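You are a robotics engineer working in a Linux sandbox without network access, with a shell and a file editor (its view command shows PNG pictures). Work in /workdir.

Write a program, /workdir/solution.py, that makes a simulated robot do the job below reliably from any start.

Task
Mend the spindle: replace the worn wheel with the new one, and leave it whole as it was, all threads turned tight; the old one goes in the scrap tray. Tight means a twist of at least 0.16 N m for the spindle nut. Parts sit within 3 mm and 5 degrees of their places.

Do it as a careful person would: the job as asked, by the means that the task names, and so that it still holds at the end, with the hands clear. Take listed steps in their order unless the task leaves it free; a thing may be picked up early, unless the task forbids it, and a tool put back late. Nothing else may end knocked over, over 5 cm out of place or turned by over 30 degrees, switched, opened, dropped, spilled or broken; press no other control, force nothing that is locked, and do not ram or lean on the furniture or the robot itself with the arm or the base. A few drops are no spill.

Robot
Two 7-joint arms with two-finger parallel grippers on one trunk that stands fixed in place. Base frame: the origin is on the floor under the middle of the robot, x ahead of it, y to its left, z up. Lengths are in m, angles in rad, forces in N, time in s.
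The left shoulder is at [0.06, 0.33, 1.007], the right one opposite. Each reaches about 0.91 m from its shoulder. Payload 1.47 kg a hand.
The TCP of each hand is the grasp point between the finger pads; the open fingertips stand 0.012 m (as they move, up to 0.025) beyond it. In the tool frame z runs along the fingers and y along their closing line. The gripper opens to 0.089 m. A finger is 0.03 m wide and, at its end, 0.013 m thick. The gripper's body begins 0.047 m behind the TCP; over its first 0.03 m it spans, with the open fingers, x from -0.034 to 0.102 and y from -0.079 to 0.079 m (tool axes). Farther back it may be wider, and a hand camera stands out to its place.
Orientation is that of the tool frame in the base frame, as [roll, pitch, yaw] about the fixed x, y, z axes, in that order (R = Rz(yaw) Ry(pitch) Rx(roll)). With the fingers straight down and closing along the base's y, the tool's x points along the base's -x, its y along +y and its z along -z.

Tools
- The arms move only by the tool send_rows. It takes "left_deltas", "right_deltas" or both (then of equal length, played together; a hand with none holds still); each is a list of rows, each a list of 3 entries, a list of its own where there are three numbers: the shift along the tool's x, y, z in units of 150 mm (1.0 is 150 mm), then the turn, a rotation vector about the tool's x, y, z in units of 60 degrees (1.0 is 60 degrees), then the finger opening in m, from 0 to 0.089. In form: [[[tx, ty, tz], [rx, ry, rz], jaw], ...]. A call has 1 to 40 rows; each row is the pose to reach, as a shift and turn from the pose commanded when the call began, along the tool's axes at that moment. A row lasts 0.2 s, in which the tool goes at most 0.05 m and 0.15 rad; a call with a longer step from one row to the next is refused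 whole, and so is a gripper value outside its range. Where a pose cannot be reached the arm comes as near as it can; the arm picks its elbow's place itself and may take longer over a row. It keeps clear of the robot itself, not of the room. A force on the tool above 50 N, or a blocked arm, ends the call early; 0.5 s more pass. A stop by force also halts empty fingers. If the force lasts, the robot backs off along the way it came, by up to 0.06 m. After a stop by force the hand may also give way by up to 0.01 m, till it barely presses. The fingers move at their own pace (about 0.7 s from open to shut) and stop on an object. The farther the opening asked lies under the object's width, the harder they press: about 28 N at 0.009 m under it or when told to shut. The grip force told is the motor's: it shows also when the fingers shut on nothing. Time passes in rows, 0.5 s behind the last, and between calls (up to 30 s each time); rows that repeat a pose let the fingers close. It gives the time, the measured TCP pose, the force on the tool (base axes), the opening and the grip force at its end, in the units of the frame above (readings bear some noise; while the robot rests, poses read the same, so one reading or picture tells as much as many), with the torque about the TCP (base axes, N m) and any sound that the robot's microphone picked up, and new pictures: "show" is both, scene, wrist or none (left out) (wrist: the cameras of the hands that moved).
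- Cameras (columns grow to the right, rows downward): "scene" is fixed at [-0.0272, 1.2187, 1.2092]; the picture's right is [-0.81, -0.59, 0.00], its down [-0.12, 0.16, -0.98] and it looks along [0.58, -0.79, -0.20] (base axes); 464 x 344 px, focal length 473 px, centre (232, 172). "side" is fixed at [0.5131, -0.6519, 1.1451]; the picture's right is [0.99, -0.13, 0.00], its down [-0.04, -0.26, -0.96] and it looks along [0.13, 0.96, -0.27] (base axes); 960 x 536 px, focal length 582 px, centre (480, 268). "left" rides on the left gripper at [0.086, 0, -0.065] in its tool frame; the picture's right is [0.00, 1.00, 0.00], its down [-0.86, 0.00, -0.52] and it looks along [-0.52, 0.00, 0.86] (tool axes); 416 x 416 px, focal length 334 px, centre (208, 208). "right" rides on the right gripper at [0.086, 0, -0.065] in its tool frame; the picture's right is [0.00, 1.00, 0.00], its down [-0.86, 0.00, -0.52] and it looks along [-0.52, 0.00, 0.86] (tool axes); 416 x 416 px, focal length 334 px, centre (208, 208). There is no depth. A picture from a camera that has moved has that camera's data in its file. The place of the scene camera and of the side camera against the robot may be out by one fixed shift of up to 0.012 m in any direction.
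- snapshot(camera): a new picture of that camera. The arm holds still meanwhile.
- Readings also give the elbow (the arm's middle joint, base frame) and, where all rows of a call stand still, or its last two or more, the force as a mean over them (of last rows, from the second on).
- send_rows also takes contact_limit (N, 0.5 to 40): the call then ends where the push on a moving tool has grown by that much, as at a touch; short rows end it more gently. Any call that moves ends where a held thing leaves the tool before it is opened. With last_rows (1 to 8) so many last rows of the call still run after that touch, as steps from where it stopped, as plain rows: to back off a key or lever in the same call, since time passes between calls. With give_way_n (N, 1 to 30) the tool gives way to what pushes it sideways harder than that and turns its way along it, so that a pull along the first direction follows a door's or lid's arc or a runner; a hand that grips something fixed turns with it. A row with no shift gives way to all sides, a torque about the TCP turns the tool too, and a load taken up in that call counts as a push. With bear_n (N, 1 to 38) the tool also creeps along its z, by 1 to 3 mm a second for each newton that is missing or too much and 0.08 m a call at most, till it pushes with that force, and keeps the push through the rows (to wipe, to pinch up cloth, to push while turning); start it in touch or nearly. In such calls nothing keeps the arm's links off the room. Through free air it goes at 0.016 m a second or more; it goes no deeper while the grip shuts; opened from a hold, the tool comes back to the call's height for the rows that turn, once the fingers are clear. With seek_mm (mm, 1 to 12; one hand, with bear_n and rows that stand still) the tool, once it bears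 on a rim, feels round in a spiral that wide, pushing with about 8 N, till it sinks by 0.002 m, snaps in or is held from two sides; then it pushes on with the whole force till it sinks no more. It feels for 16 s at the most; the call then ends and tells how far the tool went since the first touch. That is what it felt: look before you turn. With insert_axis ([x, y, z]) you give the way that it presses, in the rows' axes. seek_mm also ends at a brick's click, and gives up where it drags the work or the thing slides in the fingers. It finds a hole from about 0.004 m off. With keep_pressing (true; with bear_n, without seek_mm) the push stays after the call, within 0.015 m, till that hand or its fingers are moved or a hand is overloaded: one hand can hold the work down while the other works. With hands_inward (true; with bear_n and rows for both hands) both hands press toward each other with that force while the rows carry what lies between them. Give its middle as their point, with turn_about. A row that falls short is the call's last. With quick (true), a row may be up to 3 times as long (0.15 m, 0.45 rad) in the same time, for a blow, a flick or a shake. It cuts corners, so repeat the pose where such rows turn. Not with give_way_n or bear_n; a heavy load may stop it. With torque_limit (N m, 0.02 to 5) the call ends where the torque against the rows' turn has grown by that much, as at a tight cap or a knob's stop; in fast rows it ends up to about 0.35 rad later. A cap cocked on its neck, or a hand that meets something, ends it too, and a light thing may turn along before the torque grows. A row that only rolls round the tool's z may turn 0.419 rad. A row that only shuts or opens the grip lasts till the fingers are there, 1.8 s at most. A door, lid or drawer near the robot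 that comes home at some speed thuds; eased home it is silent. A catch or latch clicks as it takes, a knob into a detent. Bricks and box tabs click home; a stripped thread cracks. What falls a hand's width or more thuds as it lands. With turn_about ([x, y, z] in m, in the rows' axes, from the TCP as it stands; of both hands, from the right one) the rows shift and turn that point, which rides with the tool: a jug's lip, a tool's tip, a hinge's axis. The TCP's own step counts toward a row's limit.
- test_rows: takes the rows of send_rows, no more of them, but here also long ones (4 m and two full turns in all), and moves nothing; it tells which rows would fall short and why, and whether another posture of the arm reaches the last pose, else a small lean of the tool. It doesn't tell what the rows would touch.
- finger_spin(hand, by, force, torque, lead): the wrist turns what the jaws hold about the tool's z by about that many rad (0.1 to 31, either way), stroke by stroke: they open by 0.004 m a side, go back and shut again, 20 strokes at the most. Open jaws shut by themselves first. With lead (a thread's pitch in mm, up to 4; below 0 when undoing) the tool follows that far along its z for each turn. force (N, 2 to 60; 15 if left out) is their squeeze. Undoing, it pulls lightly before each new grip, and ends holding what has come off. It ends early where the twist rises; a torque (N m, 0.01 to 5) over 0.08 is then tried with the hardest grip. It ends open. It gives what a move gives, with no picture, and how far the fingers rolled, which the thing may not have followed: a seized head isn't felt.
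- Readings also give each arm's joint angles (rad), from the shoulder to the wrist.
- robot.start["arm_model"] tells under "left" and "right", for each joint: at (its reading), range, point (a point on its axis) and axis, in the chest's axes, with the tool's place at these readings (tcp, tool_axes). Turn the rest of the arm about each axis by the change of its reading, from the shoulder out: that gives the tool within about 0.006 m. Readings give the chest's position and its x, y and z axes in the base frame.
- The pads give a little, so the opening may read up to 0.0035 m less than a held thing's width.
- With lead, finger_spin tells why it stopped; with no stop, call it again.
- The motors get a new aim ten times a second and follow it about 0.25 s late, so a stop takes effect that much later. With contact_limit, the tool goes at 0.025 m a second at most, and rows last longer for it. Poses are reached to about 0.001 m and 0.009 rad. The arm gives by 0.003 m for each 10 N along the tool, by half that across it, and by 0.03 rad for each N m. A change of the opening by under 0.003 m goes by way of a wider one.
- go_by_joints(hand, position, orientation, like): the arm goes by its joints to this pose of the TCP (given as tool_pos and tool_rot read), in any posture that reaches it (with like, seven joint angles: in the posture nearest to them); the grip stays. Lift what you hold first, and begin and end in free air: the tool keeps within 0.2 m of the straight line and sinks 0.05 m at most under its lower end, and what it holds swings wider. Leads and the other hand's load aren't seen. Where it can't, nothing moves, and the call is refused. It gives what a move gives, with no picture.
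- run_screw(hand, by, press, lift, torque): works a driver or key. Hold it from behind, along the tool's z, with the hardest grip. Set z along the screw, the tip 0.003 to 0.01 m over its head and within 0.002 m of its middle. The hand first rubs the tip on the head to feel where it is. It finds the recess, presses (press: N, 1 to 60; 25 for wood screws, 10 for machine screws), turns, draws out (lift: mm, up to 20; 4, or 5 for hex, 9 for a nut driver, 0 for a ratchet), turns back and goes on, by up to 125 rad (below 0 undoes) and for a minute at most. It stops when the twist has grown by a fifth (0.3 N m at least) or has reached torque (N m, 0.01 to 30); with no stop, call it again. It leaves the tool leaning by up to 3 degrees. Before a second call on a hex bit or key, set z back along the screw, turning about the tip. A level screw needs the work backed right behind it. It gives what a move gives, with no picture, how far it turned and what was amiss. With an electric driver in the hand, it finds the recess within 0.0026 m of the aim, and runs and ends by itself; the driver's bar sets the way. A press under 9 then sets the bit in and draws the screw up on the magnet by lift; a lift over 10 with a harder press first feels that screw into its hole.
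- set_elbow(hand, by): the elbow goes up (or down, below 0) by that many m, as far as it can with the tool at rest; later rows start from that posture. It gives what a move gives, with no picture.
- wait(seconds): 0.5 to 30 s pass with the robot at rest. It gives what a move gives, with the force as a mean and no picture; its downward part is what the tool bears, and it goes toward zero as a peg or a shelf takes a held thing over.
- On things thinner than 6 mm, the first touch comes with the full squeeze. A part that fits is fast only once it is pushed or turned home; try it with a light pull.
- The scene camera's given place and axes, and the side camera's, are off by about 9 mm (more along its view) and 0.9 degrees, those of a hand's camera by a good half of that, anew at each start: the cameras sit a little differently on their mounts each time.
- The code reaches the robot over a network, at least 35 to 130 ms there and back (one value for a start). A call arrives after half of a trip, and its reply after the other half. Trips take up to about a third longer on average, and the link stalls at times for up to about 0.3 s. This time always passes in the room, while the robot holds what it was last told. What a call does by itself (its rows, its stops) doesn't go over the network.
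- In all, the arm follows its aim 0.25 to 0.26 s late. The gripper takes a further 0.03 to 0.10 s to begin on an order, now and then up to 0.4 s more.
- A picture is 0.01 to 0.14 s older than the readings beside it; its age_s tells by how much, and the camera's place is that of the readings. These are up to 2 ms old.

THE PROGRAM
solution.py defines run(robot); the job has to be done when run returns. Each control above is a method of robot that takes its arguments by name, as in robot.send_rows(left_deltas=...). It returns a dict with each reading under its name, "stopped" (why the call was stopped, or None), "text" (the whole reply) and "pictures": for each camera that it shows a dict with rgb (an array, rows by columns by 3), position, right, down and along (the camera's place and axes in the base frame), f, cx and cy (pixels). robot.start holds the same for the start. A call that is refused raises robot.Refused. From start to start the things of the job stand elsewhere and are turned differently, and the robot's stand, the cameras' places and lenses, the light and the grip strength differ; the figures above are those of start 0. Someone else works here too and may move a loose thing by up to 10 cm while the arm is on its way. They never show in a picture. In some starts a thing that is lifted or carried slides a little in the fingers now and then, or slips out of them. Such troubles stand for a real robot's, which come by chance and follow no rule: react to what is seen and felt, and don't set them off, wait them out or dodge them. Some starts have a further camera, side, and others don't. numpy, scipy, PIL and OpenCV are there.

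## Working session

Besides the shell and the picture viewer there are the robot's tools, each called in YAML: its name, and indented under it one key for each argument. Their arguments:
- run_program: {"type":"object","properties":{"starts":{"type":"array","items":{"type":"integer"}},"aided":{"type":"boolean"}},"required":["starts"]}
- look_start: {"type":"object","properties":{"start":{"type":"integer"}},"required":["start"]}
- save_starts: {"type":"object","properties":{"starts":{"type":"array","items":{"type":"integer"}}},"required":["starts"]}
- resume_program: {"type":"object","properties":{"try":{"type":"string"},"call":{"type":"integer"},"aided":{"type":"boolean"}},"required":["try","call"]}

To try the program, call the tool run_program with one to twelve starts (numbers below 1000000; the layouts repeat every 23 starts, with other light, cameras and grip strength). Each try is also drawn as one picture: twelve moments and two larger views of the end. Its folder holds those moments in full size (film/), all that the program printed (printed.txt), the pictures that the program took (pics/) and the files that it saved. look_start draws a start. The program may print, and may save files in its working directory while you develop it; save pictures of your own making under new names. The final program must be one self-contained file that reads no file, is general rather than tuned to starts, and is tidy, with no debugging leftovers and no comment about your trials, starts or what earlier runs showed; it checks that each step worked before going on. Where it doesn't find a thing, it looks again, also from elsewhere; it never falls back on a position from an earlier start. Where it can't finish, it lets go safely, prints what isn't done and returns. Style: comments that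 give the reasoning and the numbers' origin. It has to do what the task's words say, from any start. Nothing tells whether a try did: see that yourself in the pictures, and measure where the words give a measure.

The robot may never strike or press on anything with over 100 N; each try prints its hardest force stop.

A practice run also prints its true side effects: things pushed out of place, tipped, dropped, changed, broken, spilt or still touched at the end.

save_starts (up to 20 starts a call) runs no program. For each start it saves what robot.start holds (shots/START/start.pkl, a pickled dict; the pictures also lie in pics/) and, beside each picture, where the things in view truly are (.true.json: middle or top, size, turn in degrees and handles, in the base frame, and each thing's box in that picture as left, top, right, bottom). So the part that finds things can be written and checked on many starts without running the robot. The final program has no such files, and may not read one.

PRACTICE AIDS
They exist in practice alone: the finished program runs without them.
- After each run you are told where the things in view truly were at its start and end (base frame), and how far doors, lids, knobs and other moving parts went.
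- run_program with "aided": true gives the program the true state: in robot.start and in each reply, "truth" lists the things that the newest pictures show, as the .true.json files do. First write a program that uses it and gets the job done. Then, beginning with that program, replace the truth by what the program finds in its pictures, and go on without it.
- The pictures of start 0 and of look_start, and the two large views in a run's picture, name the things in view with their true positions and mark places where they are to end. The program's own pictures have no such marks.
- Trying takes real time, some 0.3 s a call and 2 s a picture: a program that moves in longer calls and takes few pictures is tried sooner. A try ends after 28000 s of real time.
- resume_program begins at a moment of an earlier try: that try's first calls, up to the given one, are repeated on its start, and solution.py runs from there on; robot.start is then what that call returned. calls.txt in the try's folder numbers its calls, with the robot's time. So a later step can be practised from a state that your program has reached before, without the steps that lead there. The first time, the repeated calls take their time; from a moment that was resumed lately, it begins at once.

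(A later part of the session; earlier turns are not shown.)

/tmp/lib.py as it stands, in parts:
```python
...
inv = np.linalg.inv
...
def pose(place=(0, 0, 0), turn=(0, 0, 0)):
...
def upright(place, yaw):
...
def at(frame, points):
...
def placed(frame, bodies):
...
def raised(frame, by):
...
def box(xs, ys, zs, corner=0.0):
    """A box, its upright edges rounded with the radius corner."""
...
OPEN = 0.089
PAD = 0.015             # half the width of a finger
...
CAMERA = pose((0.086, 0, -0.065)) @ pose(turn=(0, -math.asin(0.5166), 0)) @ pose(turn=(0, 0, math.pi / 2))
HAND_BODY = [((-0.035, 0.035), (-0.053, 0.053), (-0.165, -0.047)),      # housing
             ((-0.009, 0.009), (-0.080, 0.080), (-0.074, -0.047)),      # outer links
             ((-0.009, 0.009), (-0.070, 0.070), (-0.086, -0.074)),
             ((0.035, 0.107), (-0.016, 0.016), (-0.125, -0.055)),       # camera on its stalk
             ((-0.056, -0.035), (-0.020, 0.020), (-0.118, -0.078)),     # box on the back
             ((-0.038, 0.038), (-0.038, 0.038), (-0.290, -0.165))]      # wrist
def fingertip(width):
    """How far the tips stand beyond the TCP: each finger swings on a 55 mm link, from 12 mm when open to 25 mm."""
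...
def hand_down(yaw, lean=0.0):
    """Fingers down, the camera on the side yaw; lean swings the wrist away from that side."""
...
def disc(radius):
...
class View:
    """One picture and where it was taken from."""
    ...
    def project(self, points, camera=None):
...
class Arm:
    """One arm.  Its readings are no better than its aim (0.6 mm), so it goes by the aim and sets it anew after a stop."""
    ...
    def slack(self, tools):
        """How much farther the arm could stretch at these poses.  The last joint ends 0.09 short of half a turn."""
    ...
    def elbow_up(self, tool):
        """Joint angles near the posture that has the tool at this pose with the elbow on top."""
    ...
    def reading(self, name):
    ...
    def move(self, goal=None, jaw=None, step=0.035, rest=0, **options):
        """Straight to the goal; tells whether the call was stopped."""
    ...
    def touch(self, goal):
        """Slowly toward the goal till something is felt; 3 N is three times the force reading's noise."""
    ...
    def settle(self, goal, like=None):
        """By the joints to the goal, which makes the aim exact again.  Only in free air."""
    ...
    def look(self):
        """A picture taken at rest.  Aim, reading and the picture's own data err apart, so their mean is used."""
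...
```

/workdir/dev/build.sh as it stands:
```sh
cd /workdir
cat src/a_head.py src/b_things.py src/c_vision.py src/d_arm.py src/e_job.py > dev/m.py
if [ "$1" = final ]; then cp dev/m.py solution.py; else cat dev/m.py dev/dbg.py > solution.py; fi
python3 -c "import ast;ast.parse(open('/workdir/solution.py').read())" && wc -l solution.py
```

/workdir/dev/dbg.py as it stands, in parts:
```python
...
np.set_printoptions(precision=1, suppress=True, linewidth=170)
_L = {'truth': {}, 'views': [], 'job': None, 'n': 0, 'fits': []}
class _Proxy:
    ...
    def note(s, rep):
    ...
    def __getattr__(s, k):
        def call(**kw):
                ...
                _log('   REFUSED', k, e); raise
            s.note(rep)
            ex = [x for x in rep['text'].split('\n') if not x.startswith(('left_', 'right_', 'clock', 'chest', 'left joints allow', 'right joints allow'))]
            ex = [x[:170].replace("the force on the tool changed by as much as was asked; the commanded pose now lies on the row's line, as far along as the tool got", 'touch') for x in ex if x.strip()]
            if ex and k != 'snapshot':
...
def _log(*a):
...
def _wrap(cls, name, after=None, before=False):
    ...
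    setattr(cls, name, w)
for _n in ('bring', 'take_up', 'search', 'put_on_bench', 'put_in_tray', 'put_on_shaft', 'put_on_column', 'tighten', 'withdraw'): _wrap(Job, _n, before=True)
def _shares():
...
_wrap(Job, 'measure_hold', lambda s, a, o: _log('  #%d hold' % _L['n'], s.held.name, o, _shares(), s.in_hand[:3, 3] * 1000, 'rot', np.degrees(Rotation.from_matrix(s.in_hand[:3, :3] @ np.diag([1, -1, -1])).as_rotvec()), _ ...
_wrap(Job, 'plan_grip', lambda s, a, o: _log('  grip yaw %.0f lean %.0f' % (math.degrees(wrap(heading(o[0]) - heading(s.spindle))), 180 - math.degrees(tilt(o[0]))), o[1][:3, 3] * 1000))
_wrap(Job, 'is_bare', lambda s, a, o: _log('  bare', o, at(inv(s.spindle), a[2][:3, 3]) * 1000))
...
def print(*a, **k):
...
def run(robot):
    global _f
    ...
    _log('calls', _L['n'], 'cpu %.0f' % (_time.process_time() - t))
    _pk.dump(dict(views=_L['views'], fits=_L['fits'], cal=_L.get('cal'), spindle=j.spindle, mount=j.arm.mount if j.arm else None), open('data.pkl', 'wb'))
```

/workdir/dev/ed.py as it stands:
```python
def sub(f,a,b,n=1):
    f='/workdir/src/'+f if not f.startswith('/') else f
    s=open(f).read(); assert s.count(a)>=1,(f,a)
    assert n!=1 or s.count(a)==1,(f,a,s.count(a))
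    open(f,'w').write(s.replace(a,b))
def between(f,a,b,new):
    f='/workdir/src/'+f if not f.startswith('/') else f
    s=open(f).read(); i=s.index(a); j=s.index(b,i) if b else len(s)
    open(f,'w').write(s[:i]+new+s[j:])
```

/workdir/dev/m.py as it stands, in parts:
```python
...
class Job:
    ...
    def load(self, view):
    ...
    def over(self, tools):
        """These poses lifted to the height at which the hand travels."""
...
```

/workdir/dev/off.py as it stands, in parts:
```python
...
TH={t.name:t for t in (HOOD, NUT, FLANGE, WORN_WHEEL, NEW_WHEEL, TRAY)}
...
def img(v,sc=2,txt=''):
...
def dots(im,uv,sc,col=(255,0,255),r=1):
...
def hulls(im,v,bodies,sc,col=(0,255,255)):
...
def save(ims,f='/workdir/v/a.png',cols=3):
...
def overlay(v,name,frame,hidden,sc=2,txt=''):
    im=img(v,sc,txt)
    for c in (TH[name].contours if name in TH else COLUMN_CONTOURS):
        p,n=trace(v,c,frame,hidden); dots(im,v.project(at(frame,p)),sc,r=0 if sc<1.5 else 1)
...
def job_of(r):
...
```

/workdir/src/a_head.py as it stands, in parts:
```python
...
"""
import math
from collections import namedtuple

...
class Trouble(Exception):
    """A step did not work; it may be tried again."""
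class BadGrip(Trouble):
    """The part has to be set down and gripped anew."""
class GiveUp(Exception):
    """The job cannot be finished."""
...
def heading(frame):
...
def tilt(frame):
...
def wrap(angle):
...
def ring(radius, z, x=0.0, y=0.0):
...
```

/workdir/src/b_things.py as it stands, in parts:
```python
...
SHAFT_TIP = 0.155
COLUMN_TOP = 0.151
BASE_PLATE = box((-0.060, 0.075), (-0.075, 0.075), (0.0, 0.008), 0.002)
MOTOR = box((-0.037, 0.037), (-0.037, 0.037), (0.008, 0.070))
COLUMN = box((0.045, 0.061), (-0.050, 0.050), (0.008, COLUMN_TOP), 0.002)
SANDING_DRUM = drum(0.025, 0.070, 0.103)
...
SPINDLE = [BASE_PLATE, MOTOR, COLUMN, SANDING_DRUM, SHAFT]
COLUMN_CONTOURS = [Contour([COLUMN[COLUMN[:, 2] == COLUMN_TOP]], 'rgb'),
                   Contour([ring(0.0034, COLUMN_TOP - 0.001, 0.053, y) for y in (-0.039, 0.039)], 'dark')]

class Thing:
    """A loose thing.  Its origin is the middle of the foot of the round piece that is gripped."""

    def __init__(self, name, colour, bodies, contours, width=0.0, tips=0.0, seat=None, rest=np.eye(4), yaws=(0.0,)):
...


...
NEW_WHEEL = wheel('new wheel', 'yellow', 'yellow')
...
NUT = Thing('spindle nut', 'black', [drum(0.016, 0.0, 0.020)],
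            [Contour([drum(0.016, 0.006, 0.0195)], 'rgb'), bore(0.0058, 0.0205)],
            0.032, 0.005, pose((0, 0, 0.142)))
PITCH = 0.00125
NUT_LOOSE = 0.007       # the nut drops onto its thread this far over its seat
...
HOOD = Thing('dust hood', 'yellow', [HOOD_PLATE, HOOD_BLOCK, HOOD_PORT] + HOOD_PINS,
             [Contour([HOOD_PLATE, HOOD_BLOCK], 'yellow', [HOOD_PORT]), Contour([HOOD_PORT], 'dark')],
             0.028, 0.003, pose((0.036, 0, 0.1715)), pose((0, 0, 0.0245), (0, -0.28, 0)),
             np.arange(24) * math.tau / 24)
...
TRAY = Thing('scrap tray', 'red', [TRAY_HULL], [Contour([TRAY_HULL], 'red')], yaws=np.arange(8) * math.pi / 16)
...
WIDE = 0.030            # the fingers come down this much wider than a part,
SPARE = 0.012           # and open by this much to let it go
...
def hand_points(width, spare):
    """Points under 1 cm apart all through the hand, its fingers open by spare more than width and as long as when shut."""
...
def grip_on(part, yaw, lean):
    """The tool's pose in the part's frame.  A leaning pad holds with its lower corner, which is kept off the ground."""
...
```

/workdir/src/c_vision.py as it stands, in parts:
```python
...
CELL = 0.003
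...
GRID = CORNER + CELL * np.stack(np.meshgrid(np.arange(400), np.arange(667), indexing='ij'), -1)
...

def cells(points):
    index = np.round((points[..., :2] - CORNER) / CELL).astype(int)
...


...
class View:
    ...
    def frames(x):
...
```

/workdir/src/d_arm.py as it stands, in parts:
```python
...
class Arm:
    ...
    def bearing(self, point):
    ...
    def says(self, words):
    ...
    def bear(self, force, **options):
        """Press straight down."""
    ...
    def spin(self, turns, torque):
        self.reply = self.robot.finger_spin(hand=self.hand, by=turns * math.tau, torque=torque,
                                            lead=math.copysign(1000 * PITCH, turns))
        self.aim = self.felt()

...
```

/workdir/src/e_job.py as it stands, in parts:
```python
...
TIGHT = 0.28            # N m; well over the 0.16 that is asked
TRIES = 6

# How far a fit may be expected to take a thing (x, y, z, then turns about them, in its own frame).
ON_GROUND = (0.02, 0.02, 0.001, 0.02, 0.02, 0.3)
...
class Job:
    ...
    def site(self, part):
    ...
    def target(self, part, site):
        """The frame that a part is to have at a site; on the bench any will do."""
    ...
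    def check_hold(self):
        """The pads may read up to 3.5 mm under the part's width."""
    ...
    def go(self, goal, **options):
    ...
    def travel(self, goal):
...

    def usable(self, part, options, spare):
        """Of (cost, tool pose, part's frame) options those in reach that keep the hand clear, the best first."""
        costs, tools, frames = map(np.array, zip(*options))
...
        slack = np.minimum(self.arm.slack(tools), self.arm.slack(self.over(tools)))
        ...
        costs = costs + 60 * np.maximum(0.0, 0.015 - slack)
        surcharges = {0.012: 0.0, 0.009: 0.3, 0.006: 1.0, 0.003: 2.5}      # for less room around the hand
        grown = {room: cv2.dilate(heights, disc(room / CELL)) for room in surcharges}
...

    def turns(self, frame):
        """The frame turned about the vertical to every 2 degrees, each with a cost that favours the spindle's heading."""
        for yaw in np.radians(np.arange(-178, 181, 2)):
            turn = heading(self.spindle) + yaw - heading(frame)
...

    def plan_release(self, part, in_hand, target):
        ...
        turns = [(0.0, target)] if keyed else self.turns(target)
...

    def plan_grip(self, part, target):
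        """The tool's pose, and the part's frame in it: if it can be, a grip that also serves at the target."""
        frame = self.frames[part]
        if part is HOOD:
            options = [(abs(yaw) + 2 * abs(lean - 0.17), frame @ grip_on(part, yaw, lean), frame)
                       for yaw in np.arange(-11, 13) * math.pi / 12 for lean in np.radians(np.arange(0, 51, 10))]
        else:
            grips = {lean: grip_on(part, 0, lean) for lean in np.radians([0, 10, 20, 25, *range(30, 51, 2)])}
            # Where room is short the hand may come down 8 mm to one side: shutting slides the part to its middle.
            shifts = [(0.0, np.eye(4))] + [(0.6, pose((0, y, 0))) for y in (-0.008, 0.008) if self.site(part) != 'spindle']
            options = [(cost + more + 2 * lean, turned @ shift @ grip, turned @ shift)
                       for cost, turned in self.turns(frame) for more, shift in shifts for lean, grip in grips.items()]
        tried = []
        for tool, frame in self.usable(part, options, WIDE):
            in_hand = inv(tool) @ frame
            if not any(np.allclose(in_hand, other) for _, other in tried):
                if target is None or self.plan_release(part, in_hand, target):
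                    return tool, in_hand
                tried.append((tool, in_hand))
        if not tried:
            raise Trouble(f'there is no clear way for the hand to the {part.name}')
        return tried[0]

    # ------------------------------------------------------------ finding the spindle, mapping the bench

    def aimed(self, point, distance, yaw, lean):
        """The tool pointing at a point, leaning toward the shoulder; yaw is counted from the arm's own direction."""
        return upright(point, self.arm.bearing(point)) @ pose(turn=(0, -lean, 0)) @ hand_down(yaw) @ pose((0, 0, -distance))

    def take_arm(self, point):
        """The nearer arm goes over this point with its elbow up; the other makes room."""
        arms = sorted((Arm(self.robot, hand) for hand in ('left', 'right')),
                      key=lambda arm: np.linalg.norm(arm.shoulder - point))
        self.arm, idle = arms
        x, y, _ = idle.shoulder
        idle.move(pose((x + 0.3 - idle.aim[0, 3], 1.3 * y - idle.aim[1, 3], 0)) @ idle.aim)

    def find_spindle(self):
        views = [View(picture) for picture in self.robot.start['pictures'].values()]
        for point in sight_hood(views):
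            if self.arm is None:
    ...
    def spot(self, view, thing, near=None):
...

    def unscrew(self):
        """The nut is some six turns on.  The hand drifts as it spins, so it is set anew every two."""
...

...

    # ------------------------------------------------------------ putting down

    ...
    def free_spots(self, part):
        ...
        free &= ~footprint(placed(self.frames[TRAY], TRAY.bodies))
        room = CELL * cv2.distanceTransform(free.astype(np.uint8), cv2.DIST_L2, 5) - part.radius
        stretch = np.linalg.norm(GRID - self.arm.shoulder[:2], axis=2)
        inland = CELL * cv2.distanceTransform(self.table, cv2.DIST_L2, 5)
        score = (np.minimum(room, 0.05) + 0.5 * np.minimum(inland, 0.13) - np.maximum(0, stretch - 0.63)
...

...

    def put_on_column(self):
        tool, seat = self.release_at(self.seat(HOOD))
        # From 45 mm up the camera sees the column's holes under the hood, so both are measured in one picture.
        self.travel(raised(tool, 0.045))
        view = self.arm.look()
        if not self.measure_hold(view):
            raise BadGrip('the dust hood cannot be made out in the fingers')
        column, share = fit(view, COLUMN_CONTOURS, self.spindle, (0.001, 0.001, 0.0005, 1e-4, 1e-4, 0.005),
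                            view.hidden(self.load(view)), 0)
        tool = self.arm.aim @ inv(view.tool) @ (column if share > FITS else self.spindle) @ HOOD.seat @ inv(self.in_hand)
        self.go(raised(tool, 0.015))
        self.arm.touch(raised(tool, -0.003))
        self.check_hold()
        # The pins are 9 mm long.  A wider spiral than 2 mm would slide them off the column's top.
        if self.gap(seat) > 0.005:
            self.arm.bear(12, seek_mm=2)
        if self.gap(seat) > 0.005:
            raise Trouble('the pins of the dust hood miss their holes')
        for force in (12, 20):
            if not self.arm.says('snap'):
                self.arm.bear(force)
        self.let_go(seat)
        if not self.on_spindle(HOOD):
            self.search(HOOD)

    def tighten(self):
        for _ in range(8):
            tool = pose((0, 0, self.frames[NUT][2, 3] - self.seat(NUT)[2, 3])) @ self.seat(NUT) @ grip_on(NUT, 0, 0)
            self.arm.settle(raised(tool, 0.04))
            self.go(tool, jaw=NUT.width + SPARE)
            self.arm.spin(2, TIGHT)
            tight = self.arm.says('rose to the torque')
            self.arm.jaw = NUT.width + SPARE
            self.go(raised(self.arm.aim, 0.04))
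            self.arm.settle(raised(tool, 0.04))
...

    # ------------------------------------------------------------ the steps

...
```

View /workdir/v/a.png

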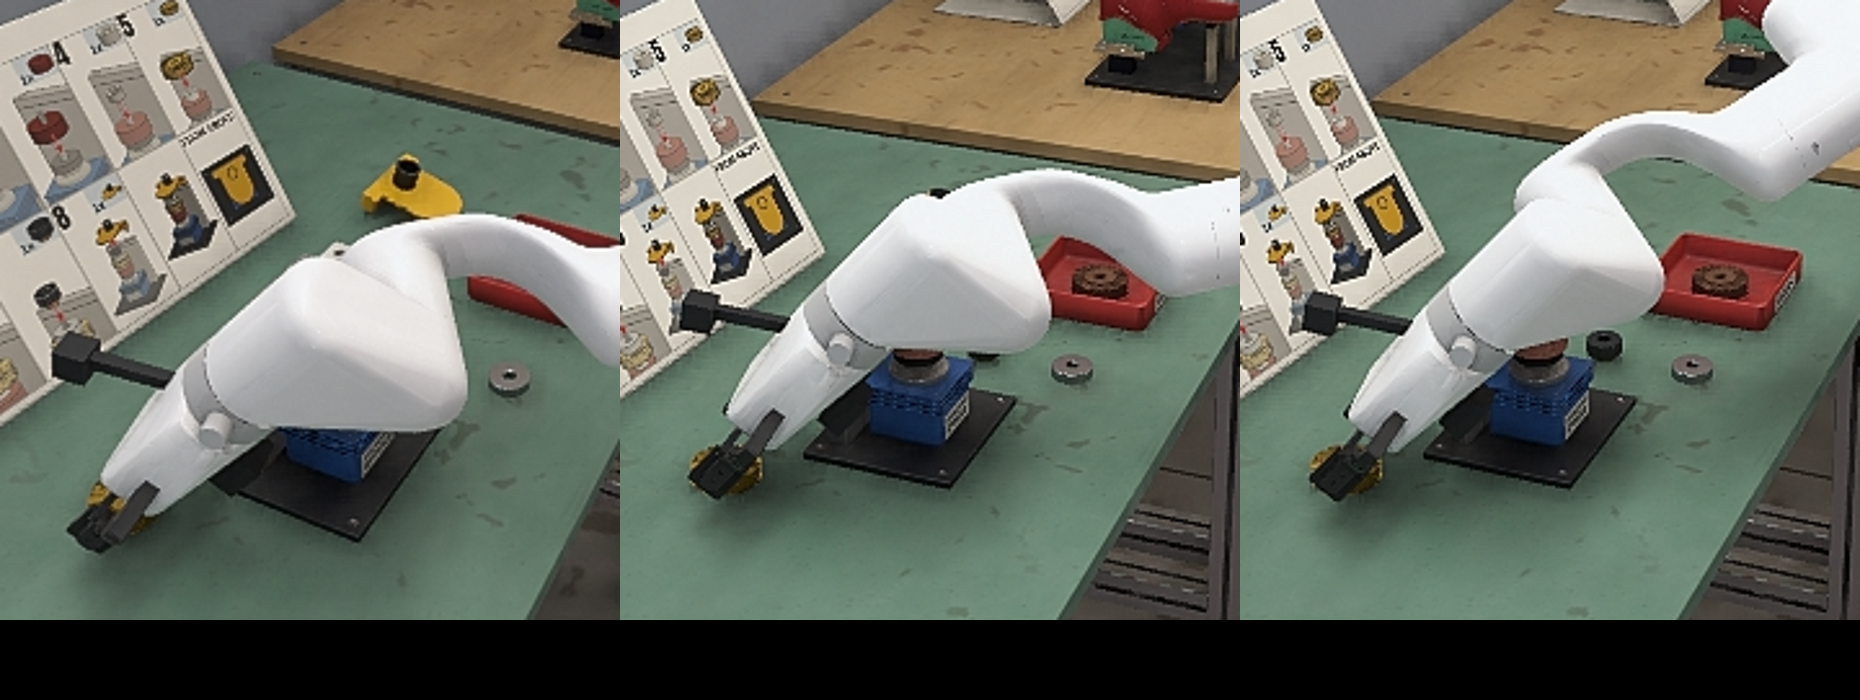

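```bash
cd /workdir && ls runs/016_start13/pics | grep png; cat runs/016_start13/solution.py | tail -40 | head -60; python3 -c "
import pickle
d=pickle.load(open('runs/016_start13/hand.pkl','rb')); print(type(d), len(d)); print([type(x) for x in d][:3]); print([ (x.keys() if hasattr(x,'keys') else [type(y) for y in x]) for x in d][:1])"
```

```text
000_left.png
000_right.png
000_scene.png
000_side.png
007_left.png
011_left.png
016_left.png
021_left.png
026_left.png
            self.arm.move(self.over(self.arm.aim))
            self.arm.move(self.spindle @ pose((-0.15, 0, 0.36)) @ hand_down(0, NADIR))


def run(robot):
    job = Job(robot)
    steps = list(job.steps())
    try:
        while steps:
            steps[0][1]()
            steps.pop(0)
    except (GiveUp, Trouble, robot.Refused) as reason:
        print(f'Stopped: {reason}.')
        print('Not done: ' + '; '.join(name for name, _ in steps) + '.')
    job.withdraw()
import pickle
def run(robot):
    L, R = Arm(robot, 'left'), Arm(robot, 'right')
    out = []
    # right hand shown to the left camera
    cam = pose((0.42, 0.03, 1.22)) @ upright((0, 0, 0), -math.pi / 2) @ hand_down(0, NADIR + math.pi / 2)
    g = cam.copy(); L.settle(g, L.chain.posture(g)); print(L.reply['text'][-300:])
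    for yaw, w in ((0, 0.089), (0, 0.068), (0, 0.0), (math.pi / 2, 0.068), (-math.pi / 2, 0.068)):
        g = pose((0.42, -0.27, 1.20)) @ hand_down(yaw + math.pi / 2 - 0.0) if abs(yaw) < 1 else pose((0.42, -0.27, 1.20)) @ hand_down(yaw + math.pi / 2 - 0.5 * (yaw > 0))
        R.settle(g, R.chain.posture(g)); R.move(jaw=w)
        v = L.look(); out.append(dict(rgb=v.rgb.astype(np.uint8), f=v.focal, cx=208, cy=208, tool=v.tool, width=v.width, other=R.aim, w=R.reading('width')))
    pickle.dump(out, open('hand.pkl', 'wb'))
    S = upright((0.711, -0.286, 0.74), -math.pi / 4); W = S @ pose((0.1202, 0.1216, 0))
    g = pose((0.62, -0.15, 1.05)) @ hand_down(-0.7, 0.8); L.settle(pose((0.35, 0.4, 1.2)) @ hand_down(0)); R.settle(g, R.chain.posture(g))
    def wrist(tool):
        p = at(tool, (0, 0, -0.247)) - R.chain.shoulder[:3, 3]; al = p @ tool[:3, 2]
        return math.hypot(al, math.sqrt(p @ p - al * al) - 0.076)
    for yaw in (6, 3, 0, -2, -4, -6):
        for lean in (55,):
            goal = W @ grip_on(NEW_WHEEL, math.radians(yaw), math.radians(lean))
            rows = []
            for G in (raised(goal, 0.2), goal):
                way = inv(R.aim) @ G
                rows.append([(way[:3, 3] / 0.15).tolist(), (Rotation.from_matrix(way[:3, :3]).as_rotvec() / (math.pi / 3)).tolist(), 0.07])
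            print(yaw, lean, '%.4f' % wrist(goal), robot.test_rows(right_deltas=rows)['text'][:330])
<class 'list'> 5
[<class 'dict'>, <class 'dict'>, <class 'dict'>]
[dict_keys(['rgb', 'f', 'cx', 'cy', 'tool', 'width', 'other', 'w'])]
```

```bash
cd /workdir && cat > /tmp/p.py <<'E'
import sys; sys.path.insert(0,'/workdir/dev')
from off import *
ims=[]
for d in pickle.load(open('/workdir/runs/016_start13/hand.pkl','rb')):
    v=View(d,d['tool'],CAMERA,d['width']); v.call=0
    im=img(v,1.5)
    hulls(im,v,placed(d['other'],[box(*s) for s in HAND_BODY]),1.5)
    dots(im,v.project(at(d['other'],[(-0.009,0.062,-0.115)])),1.5,(255,0,0),4)
    ims.append(im)
save([ims[0],ims[1],ims[4]])
E
python3 /tmp/p.py
```

```text
(no output)
```

View /workdir/v/a.png

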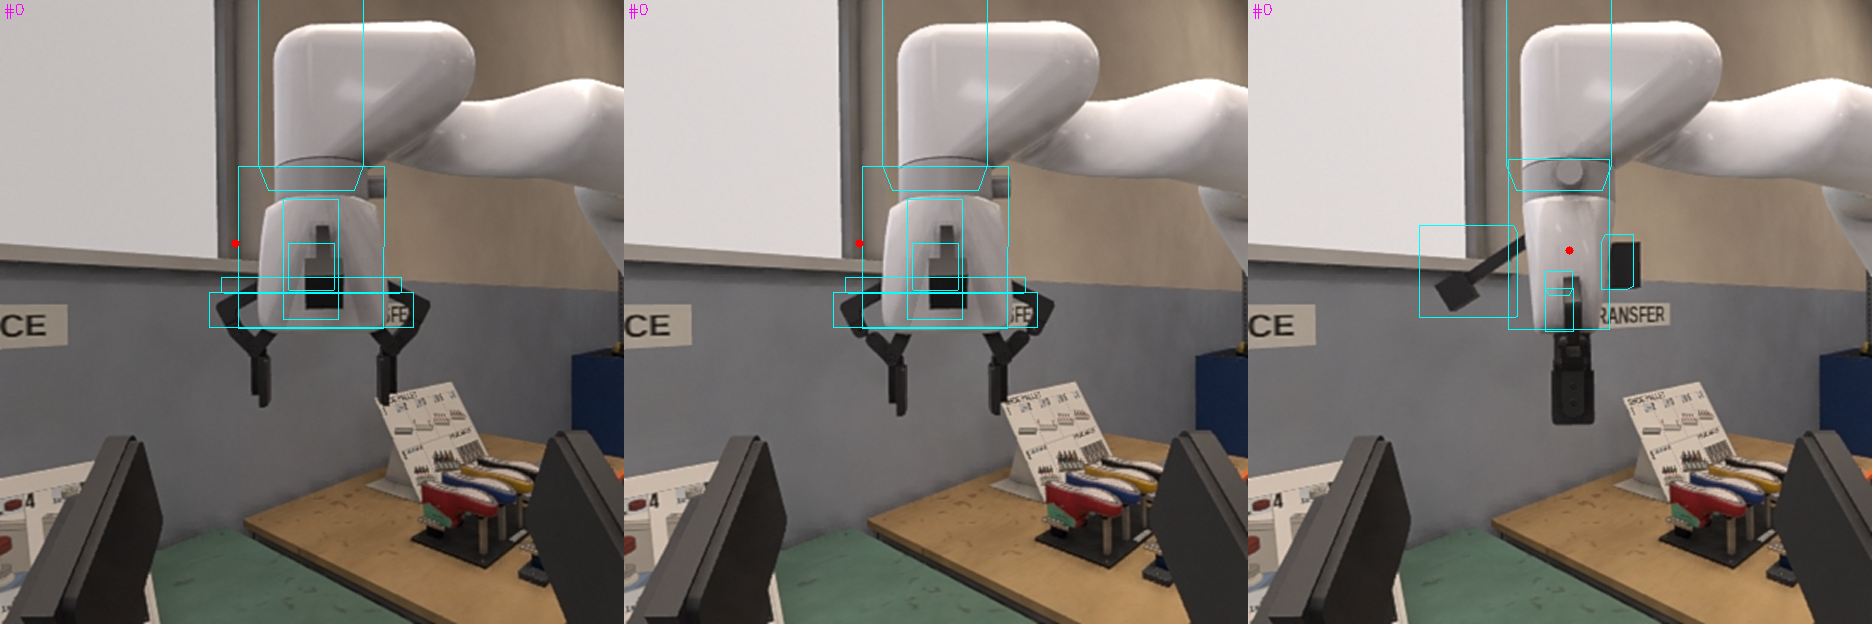

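```bash
cd /workdir && python3 - <<'E'
import sys; sys.path.insert(0,'dev')
from ed import *
between('b_things.py','HAND_BODY = [','             ((0.035, 0.107)','''HAND_BODY = [((-0.035, 0.035), (-0.080, 0.080), (-0.165, -0.047)),      # housing and outer links
''')
between('b_things.py','    return np.vstack(points)\n','\n\ndef hand_down','''    x, y, z = np.vstack(points).T
    # The full width is that of the 18 mm thin outer links; from them the body tapers to the housing's 106 mm.
    half = 0.080 - 0.4 * np.maximum(0, -0.072 - z) - np.maximum(0, np.abs(x) - 0.009)
    return np.c_[x, np.sign(y) * np.minimum(np.abs(y), np.maximum(half, 0.053 + (z > -0.047))), z]
''')
E
bash dev/build.sh; cat > /tmp/p.py <<'E'
import sys; sys.path.insert(0,'/workdir/dev')
from off import *
j,D,V=job_of('018_start13')
sp=upright((0.711,-0.286,0.74),-math.pi/4); W=upright((0.882,-0.285,0.74),-math.pi/4)
j.spindle=sp; j.frames={HOOD:sp@pose((-0.08,0.3,0))@HOOD.rest}
P=hand_points(0.058,WIDE); print(len(P))
for aside in (0.008,0.012):
  for lean in range(38,62,3):
    o=[]
    for yaw in range(0,18,2):
        tool=W@upright((0,0,0),math.radians(yaw))@pose((0,aside,0))@grip_on(NEW_WHEEL,0,math.radians(lean))
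        h=at(inv(sp)@tool,P); d=np.linalg.norm(np.maximum(0,np.maximum(COLUMN.min(0)-h,h-COLUMN.max(0))),axis=1).min()
        o.append('%3.0f/%3.0f'%(d*1000,1000*min(j.arm.slack(tool),j.arm.slack(j.over(tool)))))
    print(aside,lean,' '.join(o),'low %.0f'%(1000*(h[P[:,2]<-0.047][:,2].min())))
E
python3 /tmp/p.py
```

```text
1223 solution.py
4145
0.008 38   2/-25   3/-20   1/-16   2/-12   0/ -8   1/ -5   0/ -1   0/  2   0/  6 low 51
0.008 41   1/-18   1/-14   1/ -9   0/ -5   0/ -1   0/  3   0/  7   0/ 11   0/ 14 low 48
0.008 44   1/-12   0/ -7   0/ -3   0/  2   0/  6   0/ 10   0/ 14   0/ 17   0/ 20 low 44
0.008 47   0/ -7   0/ -2   0/  2   0/  7   0/ 11   0/ 15   0/ 18   0/ 22   0/ 25 low 40
0.008 50   0/ -4   0/  1   0/  6   0/ 10   0/ 14   0/ 18   0/ 22   0/ 26   0/ 29 low 34
0.008 53   0/ -1   0/  4   0/  9   0/ 13   0/ 17   0/ 22   0/ 25   0/ 29   0/ 32 low 29
0.008 56   0/  1   0/  6   0/ 11   0/ 16   0/ 20   0/ 24   0/ 28   0/ 32   0/ 35 low 23
0.008 59   0/  3   0/  8   0/ 13   0/ 18   0/ 22   0/ 27   0/ 31   0/ 34   0/ 38 low 18
0.012 38   6/-28   5/-24   5/-19   4/-15   4/-11   2/ -7   3/ -4   1/ -0   1/  3 low 51
0.012 41   5/-21   3/-17   3/-12   3/ -8   1/ -4   1/  0   0/  4   0/  8   0/ 12 low 48
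0.012 44   4/-15   3/-10   1/ -6   2/ -1   0/  3   0/  8   0/ 11   0/ 15   0/ 18 low 44
0.012 47   4/-10   2/ -5   1/ -1   0/  4   0/  8   0/ 12   0/ 15   0/ 19   0/ 22 low 40
0.012 50   4/ -7   1/ -2   1/  3   0/  7   0/ 11   0/ 15   0/ 19   0/ 23   0/ 26 low 34
0.012 53   4/ -4   1/  1   0/  5   0/ 10   0/ 15   0/ 19   0/ 23   0/ 26   0/ 30 low 29
0.012 56   4/ -2   1/  3   0/  8   0/ 13   0/ 17   0/ 21   0/ 25   0/ 29   0/ 33 low 23
0.012 59   4/ -1   1/  5   0/ 10   0/ 15   0/ 19   0/ 24   0/ 28   0/ 32   0/ 35 low 18
```

```bash
cd /workdir && cat src/a_head.py src/b_things.py src/c_vision.py src/d_arm.py > /tmp/lib.py && cat /tmp/lib.py - > solution.py <<'E'

def run(robot):
    import pickle
    np.set_printoptions(precision=4, suppress=True)
    robot.start['arm_model'] = pickle.load(open('/workdir/dev/arm_model0.pkl','rb')) if 'arm_model' not in robot.start else robot.start['arm_model']
    a = Arm(robot, 'right')
    def show(t): print(t, a.reading('tool_pos'), a.reading('force'), a.reading('moment'), 'elbow', a.reading('elbow'), str(a.reply['stopped'])[:60], [(x['centre'], x['tilt']) for x in a.reply.get('truth', []) if x['name'] == 'new wheel'])
    a.move(raised(a.aim, 0.16))
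    W = upright((0.882, -0.285, 0.756), -math.pi / 4 + math.radians(30))
    tool = W @ hand_down(0, math.radians(38)) @ pose((PAD, -0.048, -fingertip(OPEN)))
    print('slack', a.slack(tool))
    g = raised(tool, 0.17); a.settle(g, a.elbow_up(g)); show('over'); print(a.reading('joint angles'))
    a.move(raised(tool, 0.015)); a.look(); show('near')
    a.touch(raised(tool, -0.006)); show('touch')
    a.move(pose((-0.02, 0.045, 0)) @ a.aim, step=0.004, bear_n=4, insert_axis=(-a.aim[2, :3]).tolist()); show('drag')
    a.move(raised(a.aim, 0.05)); a.look(); show('up')
E
```

```text
(no output)
```

resume_program:
  try: "018_start13"
  call: 152
  aided: true

```text
start 13: the program ran to its end; ended at 369 s after 11 calls; force stops 0; side effects: none; picture: runs/020_start13/film.png
truly, at the start (base frame, m): backing flange middle [0.711, -0.286, 0.82], turned -135.0 degrees; sanding drum middle [0.711, -0.286, 0.834], turned -135.0 degrees; new wheel middle [0.882, -0.285, 0.748], turned -138.0 degrees; clamp flange middle [0.711, -0.286, 0.876], turned -135.0 degrees; spindle nut middle [0.711, -0.286, 0.892], turned -135.0 degrees; dust hood middle [0.72, -0.295, 0.909], turned -135.0 degrees; worn wheel middle [0.711, -0.286, 0.863], turned -135.0 degrees; scrap top [0.456, -0.456, 0.744], turned -135.0 degrees; scrap tray middle [0.456, -0.456, 0.755], turned -135.0 degrees
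truly, at the end (base frame, m): backing flange middle [0.711, -0.286, 0.82], turned -135.0 degrees; sanding drum middle [0.711, -0.286, 0.834], turned -135.0 degrees; spacer middle [0.711, -0.286, 0.849], turned -135.0 degrees; new wheel middle [0.864, -0.244, 0.748], turned -138.0 degrees; clamp flange middle [0.549, -0.325, 0.745], turned -135.0 degrees; spindle nut middle [0.61, -0.386, 0.75], turned -121.0 degrees; dust hood middle [0.538, -0.635, 0.755], turned -135.0 degrees; worn wheel middle [0.457, -0.458, 0.752], turned -173.0 degrees; scrap top [0.456, -0.456, 0.744], turned -135.0 degrees; leaflet middle [0.9, -0.592, 0.873], turned -141.0 degrees
slack 0.003201554590586575
over [0.8954, -0.2436, 0.9452] [-0.2, 0.3, 0.9] [-0.03, -0.01, -0.02] elbow [0.3351, -0.2321, 1.0466] None [([0.882, -0.285, 0.748], 0)]
[-2.618, -1.428, 1.592, 0.661, 1.396, 0.993, 0.131]
near [0.8987, -0.2396, 0.79] [0.2, 0.5, -0.2] [-0.01, -0.02, 0.0] elbow [0.3402, -0.2389, 0.9722] None [([0.882, -0.285, 0.748], 0)]
touch [0.898, -0.2413, 0.7758] [0.2, -0.3, 0.7] [-0.03, 0.07, 0.0] elbow [0.3421, -0.2395, 0.9725] stopped in row 5 (right hand): the force on the tool changed [([0.882, -0.285, 0.748], 0)]
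drag [0.8798, -0.1968, 0.7725] [1.5, -0.4, 3.0] [-0.19, 0.02, 0.08] elbow [0.322, -0.1953, 0.9676] None [([0.864, -0.244, 0.748], 0)]
up [0.8777, -0.1983, 0.8204] [-0.9, -0.2, -0.2] [0.0, -0.05, 0.0] elbow [0.3174, -0.1824, 0.9937] None [([0.864, -0.244, 0.748], 0)]
```

```bash
cd /workdir && python3 - <<'E'
import sys; sys.path.insert(0,'dev')
from ed import *
between('b_things.py','COLUMN_CONTOURS = ','\n\nclass Thing','')
sub('b_things.py','''COLUMN_TOP = 0.151
''','')
sub('b_things.py','(0.008, COLUMN_TOP)','(0.008, 0.151)')
sub('e_job.py','def usable(self, part, options, spare):','def usable(self, part, options, points):')
sub('e_job.py','heights, points = self.heights(part), hand_points(part.width, spare)','heights = self.heights(part)')
sub('e_job.py','''        return next(self.usable(part, [(cost, frame @ inv(in_hand), frame) for cost, frame in turns], SPARE), None)''',
'''        options = [(cost, frame @ inv(in_hand), frame) for cost, frame in turns]
        return next(self.usable(part, options, hand_points(part.width, SPARE)), None)''')
sub('e_job.py','{0.012: 0.0, 0.009: 0.3, 0.006: 1.0, 0.003: 2.5}','{0.012: 0.0, 0.009: 0.3, 0.006: 1.0}')
between('e_job.py','    def plan_grip(self','    # ------------------------------------------------------------ finding the spindle','''    def plan_grip(self, part, target):
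        """The tool's pose and the part's frame in it, or None; if it can be, a grip that also serves at the target."""
        frame = self.frames[part]
        if part is HOOD:
            # Shut across the line of the pins, the pads bear the twist of pressing them home; along it the hood swings.
            options = [(2 * abs(abs(yaw) - math.pi / 2) + 2 * lean + 0.1 * abs(wrap(heading(frame) + yaw - self.arm.bearing(frame[:3, 3]))),
                        frame @ grip_on(part, yaw, lean), frame)
                       for yaw in np.arange(-11, 13) * math.pi / 12 for lean in LEANS[::2]]
        else:
            grips = {lean: grip_on(part, 0, lean) for lean in LEANS}
            options = [(cost + 2 * lean, turned @ grip, turned)
                       for cost, turned in self.turns(frame) for lean, grip in grips.items()]
        tried = []
        for tool, frame in self.usable(part, options, hand_points(part.width, WIDE)):
            in_hand = inv(tool) @ frame
            if not any(np.allclose(in_hand, other) for _, other in tried):
                if target is None or self.plan_release(part, in_hand, target):
                    return tool, in_hand
                tried.append((tool, in_hand))
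        return tried[0] if tried else None

    def plan_draw(self, part):
        """Tool poses that have one fingertip on a part, and that draw it up to 6 cm into the open and nearer the arm."""
        place = self.frames[part][:3, 3]
        heights = self.heights(part)
        room = distance_from(heights > place[2] + 0.003) - part.radius
        score = (np.minimum(distance_from(heights > self.level + 0.06), 0.14) + np.minimum(distance_from(self.table == 0), 0.08)
                 - np.maximum(0, np.linalg.norm(GRID - self.arm.shoulder[:2], axis=2) - 0.65))
        ways = [ring(0.06, 0.0)[k] * np.linspace(0, 1, 7)[:, None] for k in range(32)]
        ways = [way for way in ways if room[cells(place + way[1:])].min() > min(0.005, room[cells(place)])]
        pads = {(lean, side): hand_down(0, lean) @ pose((PAD * (lean > 0), side * (OPEN / 2 + 0.004), -fingertip(OPEN)))
                for lean in LEANS for side in (-1, 1)}
        options = [(cost + 2 * lean, turned @ pad, turned)
                   for cost, turned in self.turns(upright(place + (0, 0, part.height), 0)) for (lean, _), pad in pads.items()]
        hand = hand_points(OPEN, 0.0)
        for way in sorted(ways, key=lambda way: -score[cells(place + way[-1])])[:4]:
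            for tool, _ in itertools.islice(self.usable(part, options, hand), 30):
                path = [(0.0, pose(shift) @ tool, tool) for shift in way]
                if len(list(self.usable(part, path, hand))) == len(path):
                    return tool, path[-1][1]
        raise Trouble(f'there is no clear way for the hand to the {part.name}')

''')
sub('a_head.py','import math\n','import itertools\nimport math\n')
sub('c_vision.py','def cells(points):','''def distance_from(mask):
    return CELL * cv2.distanceTransform(np.uint8(~mask), cv2.DIST_L2, 5)


def cells(points):''')
sub('e_job.py','room = CELL * cv2.distanceTransform(free.astype(np.uint8), cv2.DIST_L2, 5) - part.radius','room = distance_from(~free) - part.radius')
sub('e_job.py','inland = CELL * cv2.distanceTransform(self.table, cv2.DIST_L2, 5)','inland = distance_from(self.table == 0)')
sub('e_job.py','TRIES = 6\n','TRIES = 6\nLEANS = np.radians(np.arange(0, 51, 5))     # of the hand; leaning back lengthens its reach\n')
sub('e_job.py','''every 2 degrees''','''every 4 degrees''')
sub('e_job.py','np.arange(-178, 181, 2)','np.arange(-176, 181, 4)')
between('e_job.py','    def unscrew(self):','    # ------------------------------------------------------------ putting down','''    def spin_nut(self, turns, torque):
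        """The hand drifts as it spins, so it is set anew for each call.  This one height holds the nut tight or loose."""
        tool = raised(self.seat(NUT), 0.005) @ grip_on(NUT, 0, 0)
        self.arm.settle(raised(tool, 0.04))
        self.go(tool, jaw=NUT.width + SPARE)
        self.arm.spin(turns, torque)
        reply = self.arm.reply['text']
        if 'come off' in reply:
            self.arm.jaw = 0.0
            self.held, self.in_hand = NUT, inv(self.arm.aim) @ raised(self.seat(NUT), NUT_LOOSE)
            self.in_hand[:2, 3] = 0
            del self.frames[NUT]
        self.go(raised(self.arm.aim, 0.04), step=0.01)
        return reply

    def unscrew(self):
        """The nut is some six turns on."""
        for _ in range(8):
            self.spin_nut(-2, 0.6)
            if self.held:
                return
        raise GiveUp('the spindle nut does not come off')

    def draw_out(self, part, start, end):
        """Where the hand has no room round a part, a fingertip pressed on it with 4 N slides it along."""
        self.go(raised(start, 0.015))
        if not self.arm.touch(raised(start, -0.006)):
            raise Trouble(f'the fingertip missed the {part.name}')
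        shift = end @ inv(start)
        self.arm.move(shift @ self.arm.aim, step=0.004, bear_n=4, insert_axis=(-self.arm.aim[2, :3]).tolist())
        self.frames[part] = shift @ self.frames[part]
        self.go(raised(self.arm.aim, 0.03))

    def take_up(self, part, target):
        """Someone may have moved it: look on the way down, and again until it is where the hand is aimed."""
        for _ in range(TRIES):
            before, grip = self.frames[part], self.plan_grip(part, target)
            draw = None if grip else self.plan_draw(part)
            tool = (grip or draw)[0]
            self.arm.jaw = part.width + WIDE if grip else OPEN
            if self.site(part) == 'spindle':
                self.travel(raised(tool, 0.03))
                if part is NUT:
                    return self.unscrew()
            else:
                self.travel(raised(tool, 0.07))
                if not self.spot(self.arm.look(), part):
                    self.search(part)
                    continue
                change = inv(before) @ self.frames[part]
                if np.linalg.norm(change[:3, 3]) > 0.012 or (part is HOOD and abs(heading(change)) > 0.2):
                    continue
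                if draw:
                    self.draw_out(part, *(pose((self.frames[part] - before)[:3, 3]) @ end for end in draw))
                    continue
                tool = self.frames[part] @ inv(grip[1]) if part is HOOD else pose((self.frames[part] - before)[:3, 3]) @ tool
            self.go(raised(tool, 0.025))
            self.close_on(part, tool, grip[1])
            return self.go(raised(self.arm.aim, 0.05), step=0.008)
        raise Trouble(f'the {part.name} does not stay where it was seen')

''')
between('e_job.py','    def put_on_column(self):','    # ------------------------------------------------------------ the steps','''    def put_on_column(self):
        tool, seat = self.release_at(self.seat(HOOD))
        self.travel(raised(tool, 0.03))
        if not self.measure_hold(self.arm.look()):
            raise BadGrip('the dust hood cannot be made out in the fingers')
        tool = seat @ inv(self.in_hand)
        self.go(raised(tool, 0.015))
        self.arm.touch(raised(tool, -0.003))
        snapped = self.arm.says('snap')
        self.check_hold()
        # The pins are 9 mm long.  A wider spiral than 3 mm could slide them off the column's top.
        if self.gap(seat) > 0.005:
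            self.arm.bear(12, seek_mm=3)
            snapped = self.arm.says('snap')
        for force in (12, 20):
            if not snapped and self.gap(seat) < 0.005:
                self.arm.bear(force)
                snapped = self.arm.says('snap')
        if not snapped:
            raise Trouble('the dust hood does not snap into the column')
        self.let_go(seat)
        if not self.on_spindle(HOOD):
            self.search(HOOD)

    def tighten(self):
        for _ in range(6):
            if 'rose to the torque' in self.spin_nut(2, TIGHT):
                break
        else:
            raise GiveUp('the spindle nut does not get tight')
        if not self.on_spindle(NUT):
            raise GiveUp('the spindle nut is no longer on the shaft')

''')
sub('d_arm.py','''                                            lead=math.copysign(1000 * PITCH, turns))
''','''                                            lead=math.copysign(1000 * PITCH, turns))
''')
sub('/workdir/dev/dbg.py',"_wrap(Job, 'plan_grip', lambda s, a, o: _log(","_wrap(Job, 'plan_grip', lambda s, a, o: o and _log(")
sub('/workdir/dev/dbg.py',"'tighten', 'withdraw')","'tighten', 'withdraw', 'draw_out')")
sub('/workdir/dev/dbg.py',"            s.note(rep)\n            ex","            s.note(rep)\n            _L['calls'].append((_L['n'], k, {a: b for a, b in kw.items() if 'deltas' not in a}, {a: b for a, b in rep.items() if a not in ('pictures', 'text')}, rep['text'] if k == 'finger_spin' else ''))\n            ex")
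sub('/workdir/dev/dbg.py',"'fits': []}","'fits': [], 'calls': []}")
sub('/workdir/dev/dbg.py',"dict(views=_L['views'],","dict(calls=_L['calls'], views=_L['views'],")
sub('/workdir/dev/off.py',"(TH[name].contours if name in TH else COLUMN_CONTOURS)","TH[name].contours")
sub('/workdir/dev/off.py',"TH[name].contours if name in TH else COLUMN_CONTOURS","TH[name].contours")
E
bash dev/build.sh; cat > /tmp/p.py <<'E'
import sys; sys.path.insert(0,'/workdir/dev')
from off import *
import time
j,D,V=job_of('018_start13')
sp=j.spindle
def sh(tool): return 'yaw %.0f lean %.0f slack %.0f'%(np.degrees(wrap(heading(tool)-heading(sp))),180-np.degrees(tilt(tool)),j.arm.slack(tool)*1000)
g=j.plan_grip(HOOD,None); print(sh(g[0]))
j.frames={TRAY:j.frames[TRAY],NEW_WHEEL:j.frames[NEW_WHEEL]}
for t in j.free_spots(HOOD):
    p=j.plan_release(HOOD,g[1],t); print(at(inv(sp),t[:3,3]), p and (sh(p[0]), np.degrees(heading(inv(sp)@p[1]))))
j.frames[HOOD]=sp@pose((-0.08,0.3,0))@HOOD.rest
t=time.time(); print(j.plan_grip(NEW_WHEEL,j.seat(NEW_WHEEL)),time.time()-t)
a,b=j.plan_draw(NEW_WHEEL); print(sh(a),sh(b),(b-a)[:3,3]*1000,time.time()-t)
j.frames[NEW_WHEEL]=b@inv(a)@j.frames[NEW_WHEEL]
g=j.plan_grip(NEW_WHEEL,j.seat(NEW_WHEEL)); print(g and sh(g[0]))
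E
python3 /tmp/p.py
```

```text
1256 solution.py
yaw 90 lean 10 slack 55
[ 0.14 -0.37  0.02] ('yaw 93 lean 19 slack 221', np.float64(-0.0004575286135506679))
[-0.08 -0.15  0.02] ('yaw 93 lean 19 slack 317', np.float64(-0.0004575286135506679))
[ 0.19 -0.35  0.02] ('yaw 93 lean 19 slack 171', np.float64(-0.0004575286135506679))
[ 0.11 -0.4   0.02] ('yaw 93 lean 19 slack 261', np.float64(-0.0004575286135506679))
[ 0.23 -0.38  0.02] ('yaw 93 lean 19 slack 134', np.float64(-0.0004575286135506679))
[-0.1   0.14  0.02] ('yaw 93 lean 19 slack 80', np.float64(-0.0004575286135506679))
[ 0.18 -0.05  0.02] ('yaw 93 lean 19 slack 53', np.float64(-0.0004575286135506679))
[-0.06  0.18  0.02] ('yaw 121 lean 19 slack 43', np.float64(27.99971981622532))
None 0.06925082206726074
yaw 28 lean 45 slack 14 yaw 28 lean 45 slack 24 [-22.96  55.43   0.  ] 0.24056339263916016
yaw 4 lean 50 slack 20
```

```bash
cd /workdir && grep -h -A14 "bring \['new wheel" runs/018_start5/log.txt | cut -c1-200; cat > /tmp/p.py <<'E'
import sys; sys.path.insert(0,'/workdir/dev')
from off import *
j,D,V=job_of('018_start13')
f=j.frames[HOOD]
for lean in (0,0.17):
  for yaw in (-1.5708,1.5708):
    tool=f@grip_on(HOOD,yaw,lean); P=hand_points(HOOD.width,WIDE); h=at(tool,P); H=cv2.dilate(j.heights(HOOD),disc(4))
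    c=h[:,2]-H[cells(h)]; print(lean,yaw,j.arm.slack(tool),j.arm.slack(j.over(tool)),c.min(),P[c.argmin()], at(inv(j.spindle),h[c.argmin()]))
E
python3 /tmp/p.py
```

```text
#142 bring ['new wheel', 'spindle']
#142 take_up ['new wheel']
  grip yaw 54 lean 42 [-15.3  -0.   23.5]
  #148 spot new wheel True [0.93] err [ 1.   0.3 -2.1] true [0.863, -0.062, 0.748] tilt 0/0.5 age 0
  grip yaw 52 lean 43 [-15.3   0.   23.5]
#152 put_on_shaft []
  #158 hold new wheel True [0.88, 0.88, 0.88] [-15.8  -0.2  24.7] rot [ -0.1 -39.5  -0. ] err [ 1.2 -0.2 -1.4] true [0.711, -0.286, 0.923] tilt 1/2.6 age 0
   #160 send_rows {} [0.7082, -0.2854, 0.8823] 0.0578 [0.6, -0.6, 0.4] ['stopped in row 10 (right hand): touch']
  gap -0.7
  gap -0.7
  gap -0.7
  #167 on_spindle new wheel True [0.88] off seat [-0.9  0.1 -0.7] err [ 0.3  0.1 -1.8] true [0.71, -0.286, 0.863] tilt 0/0.2 age 0
#167 bring ['clamp flange', 'spindle']
#167 take_up ['clamp flange']
  grip yaw 0 lean 0 [ 0.  0. 26.]
0 -1.5708 0.02228375937622562 0.007722031393891937 0.012498953199734708 [-0.01  0.03  0.02] [0.01 0.02 0.17]
0 1.5708 0.02228375937622562 0.007722031393891937 0.012498953207414232 [ 0.01 -0.03  0.02] [0.01 0.01 0.17]
0.17 -1.5708 -0.011137758209009752 -0.024770715199435744 0.012499042950397388 [-0.01  0.03  0.02] [0.01 0.01 0.17]
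0.17 1.5708 0.05400823719778547 0.0402457757652277 0.01249969650486571 [-0.01 -0.03  0.02] [ 0.01 -0.01  0.17]
```

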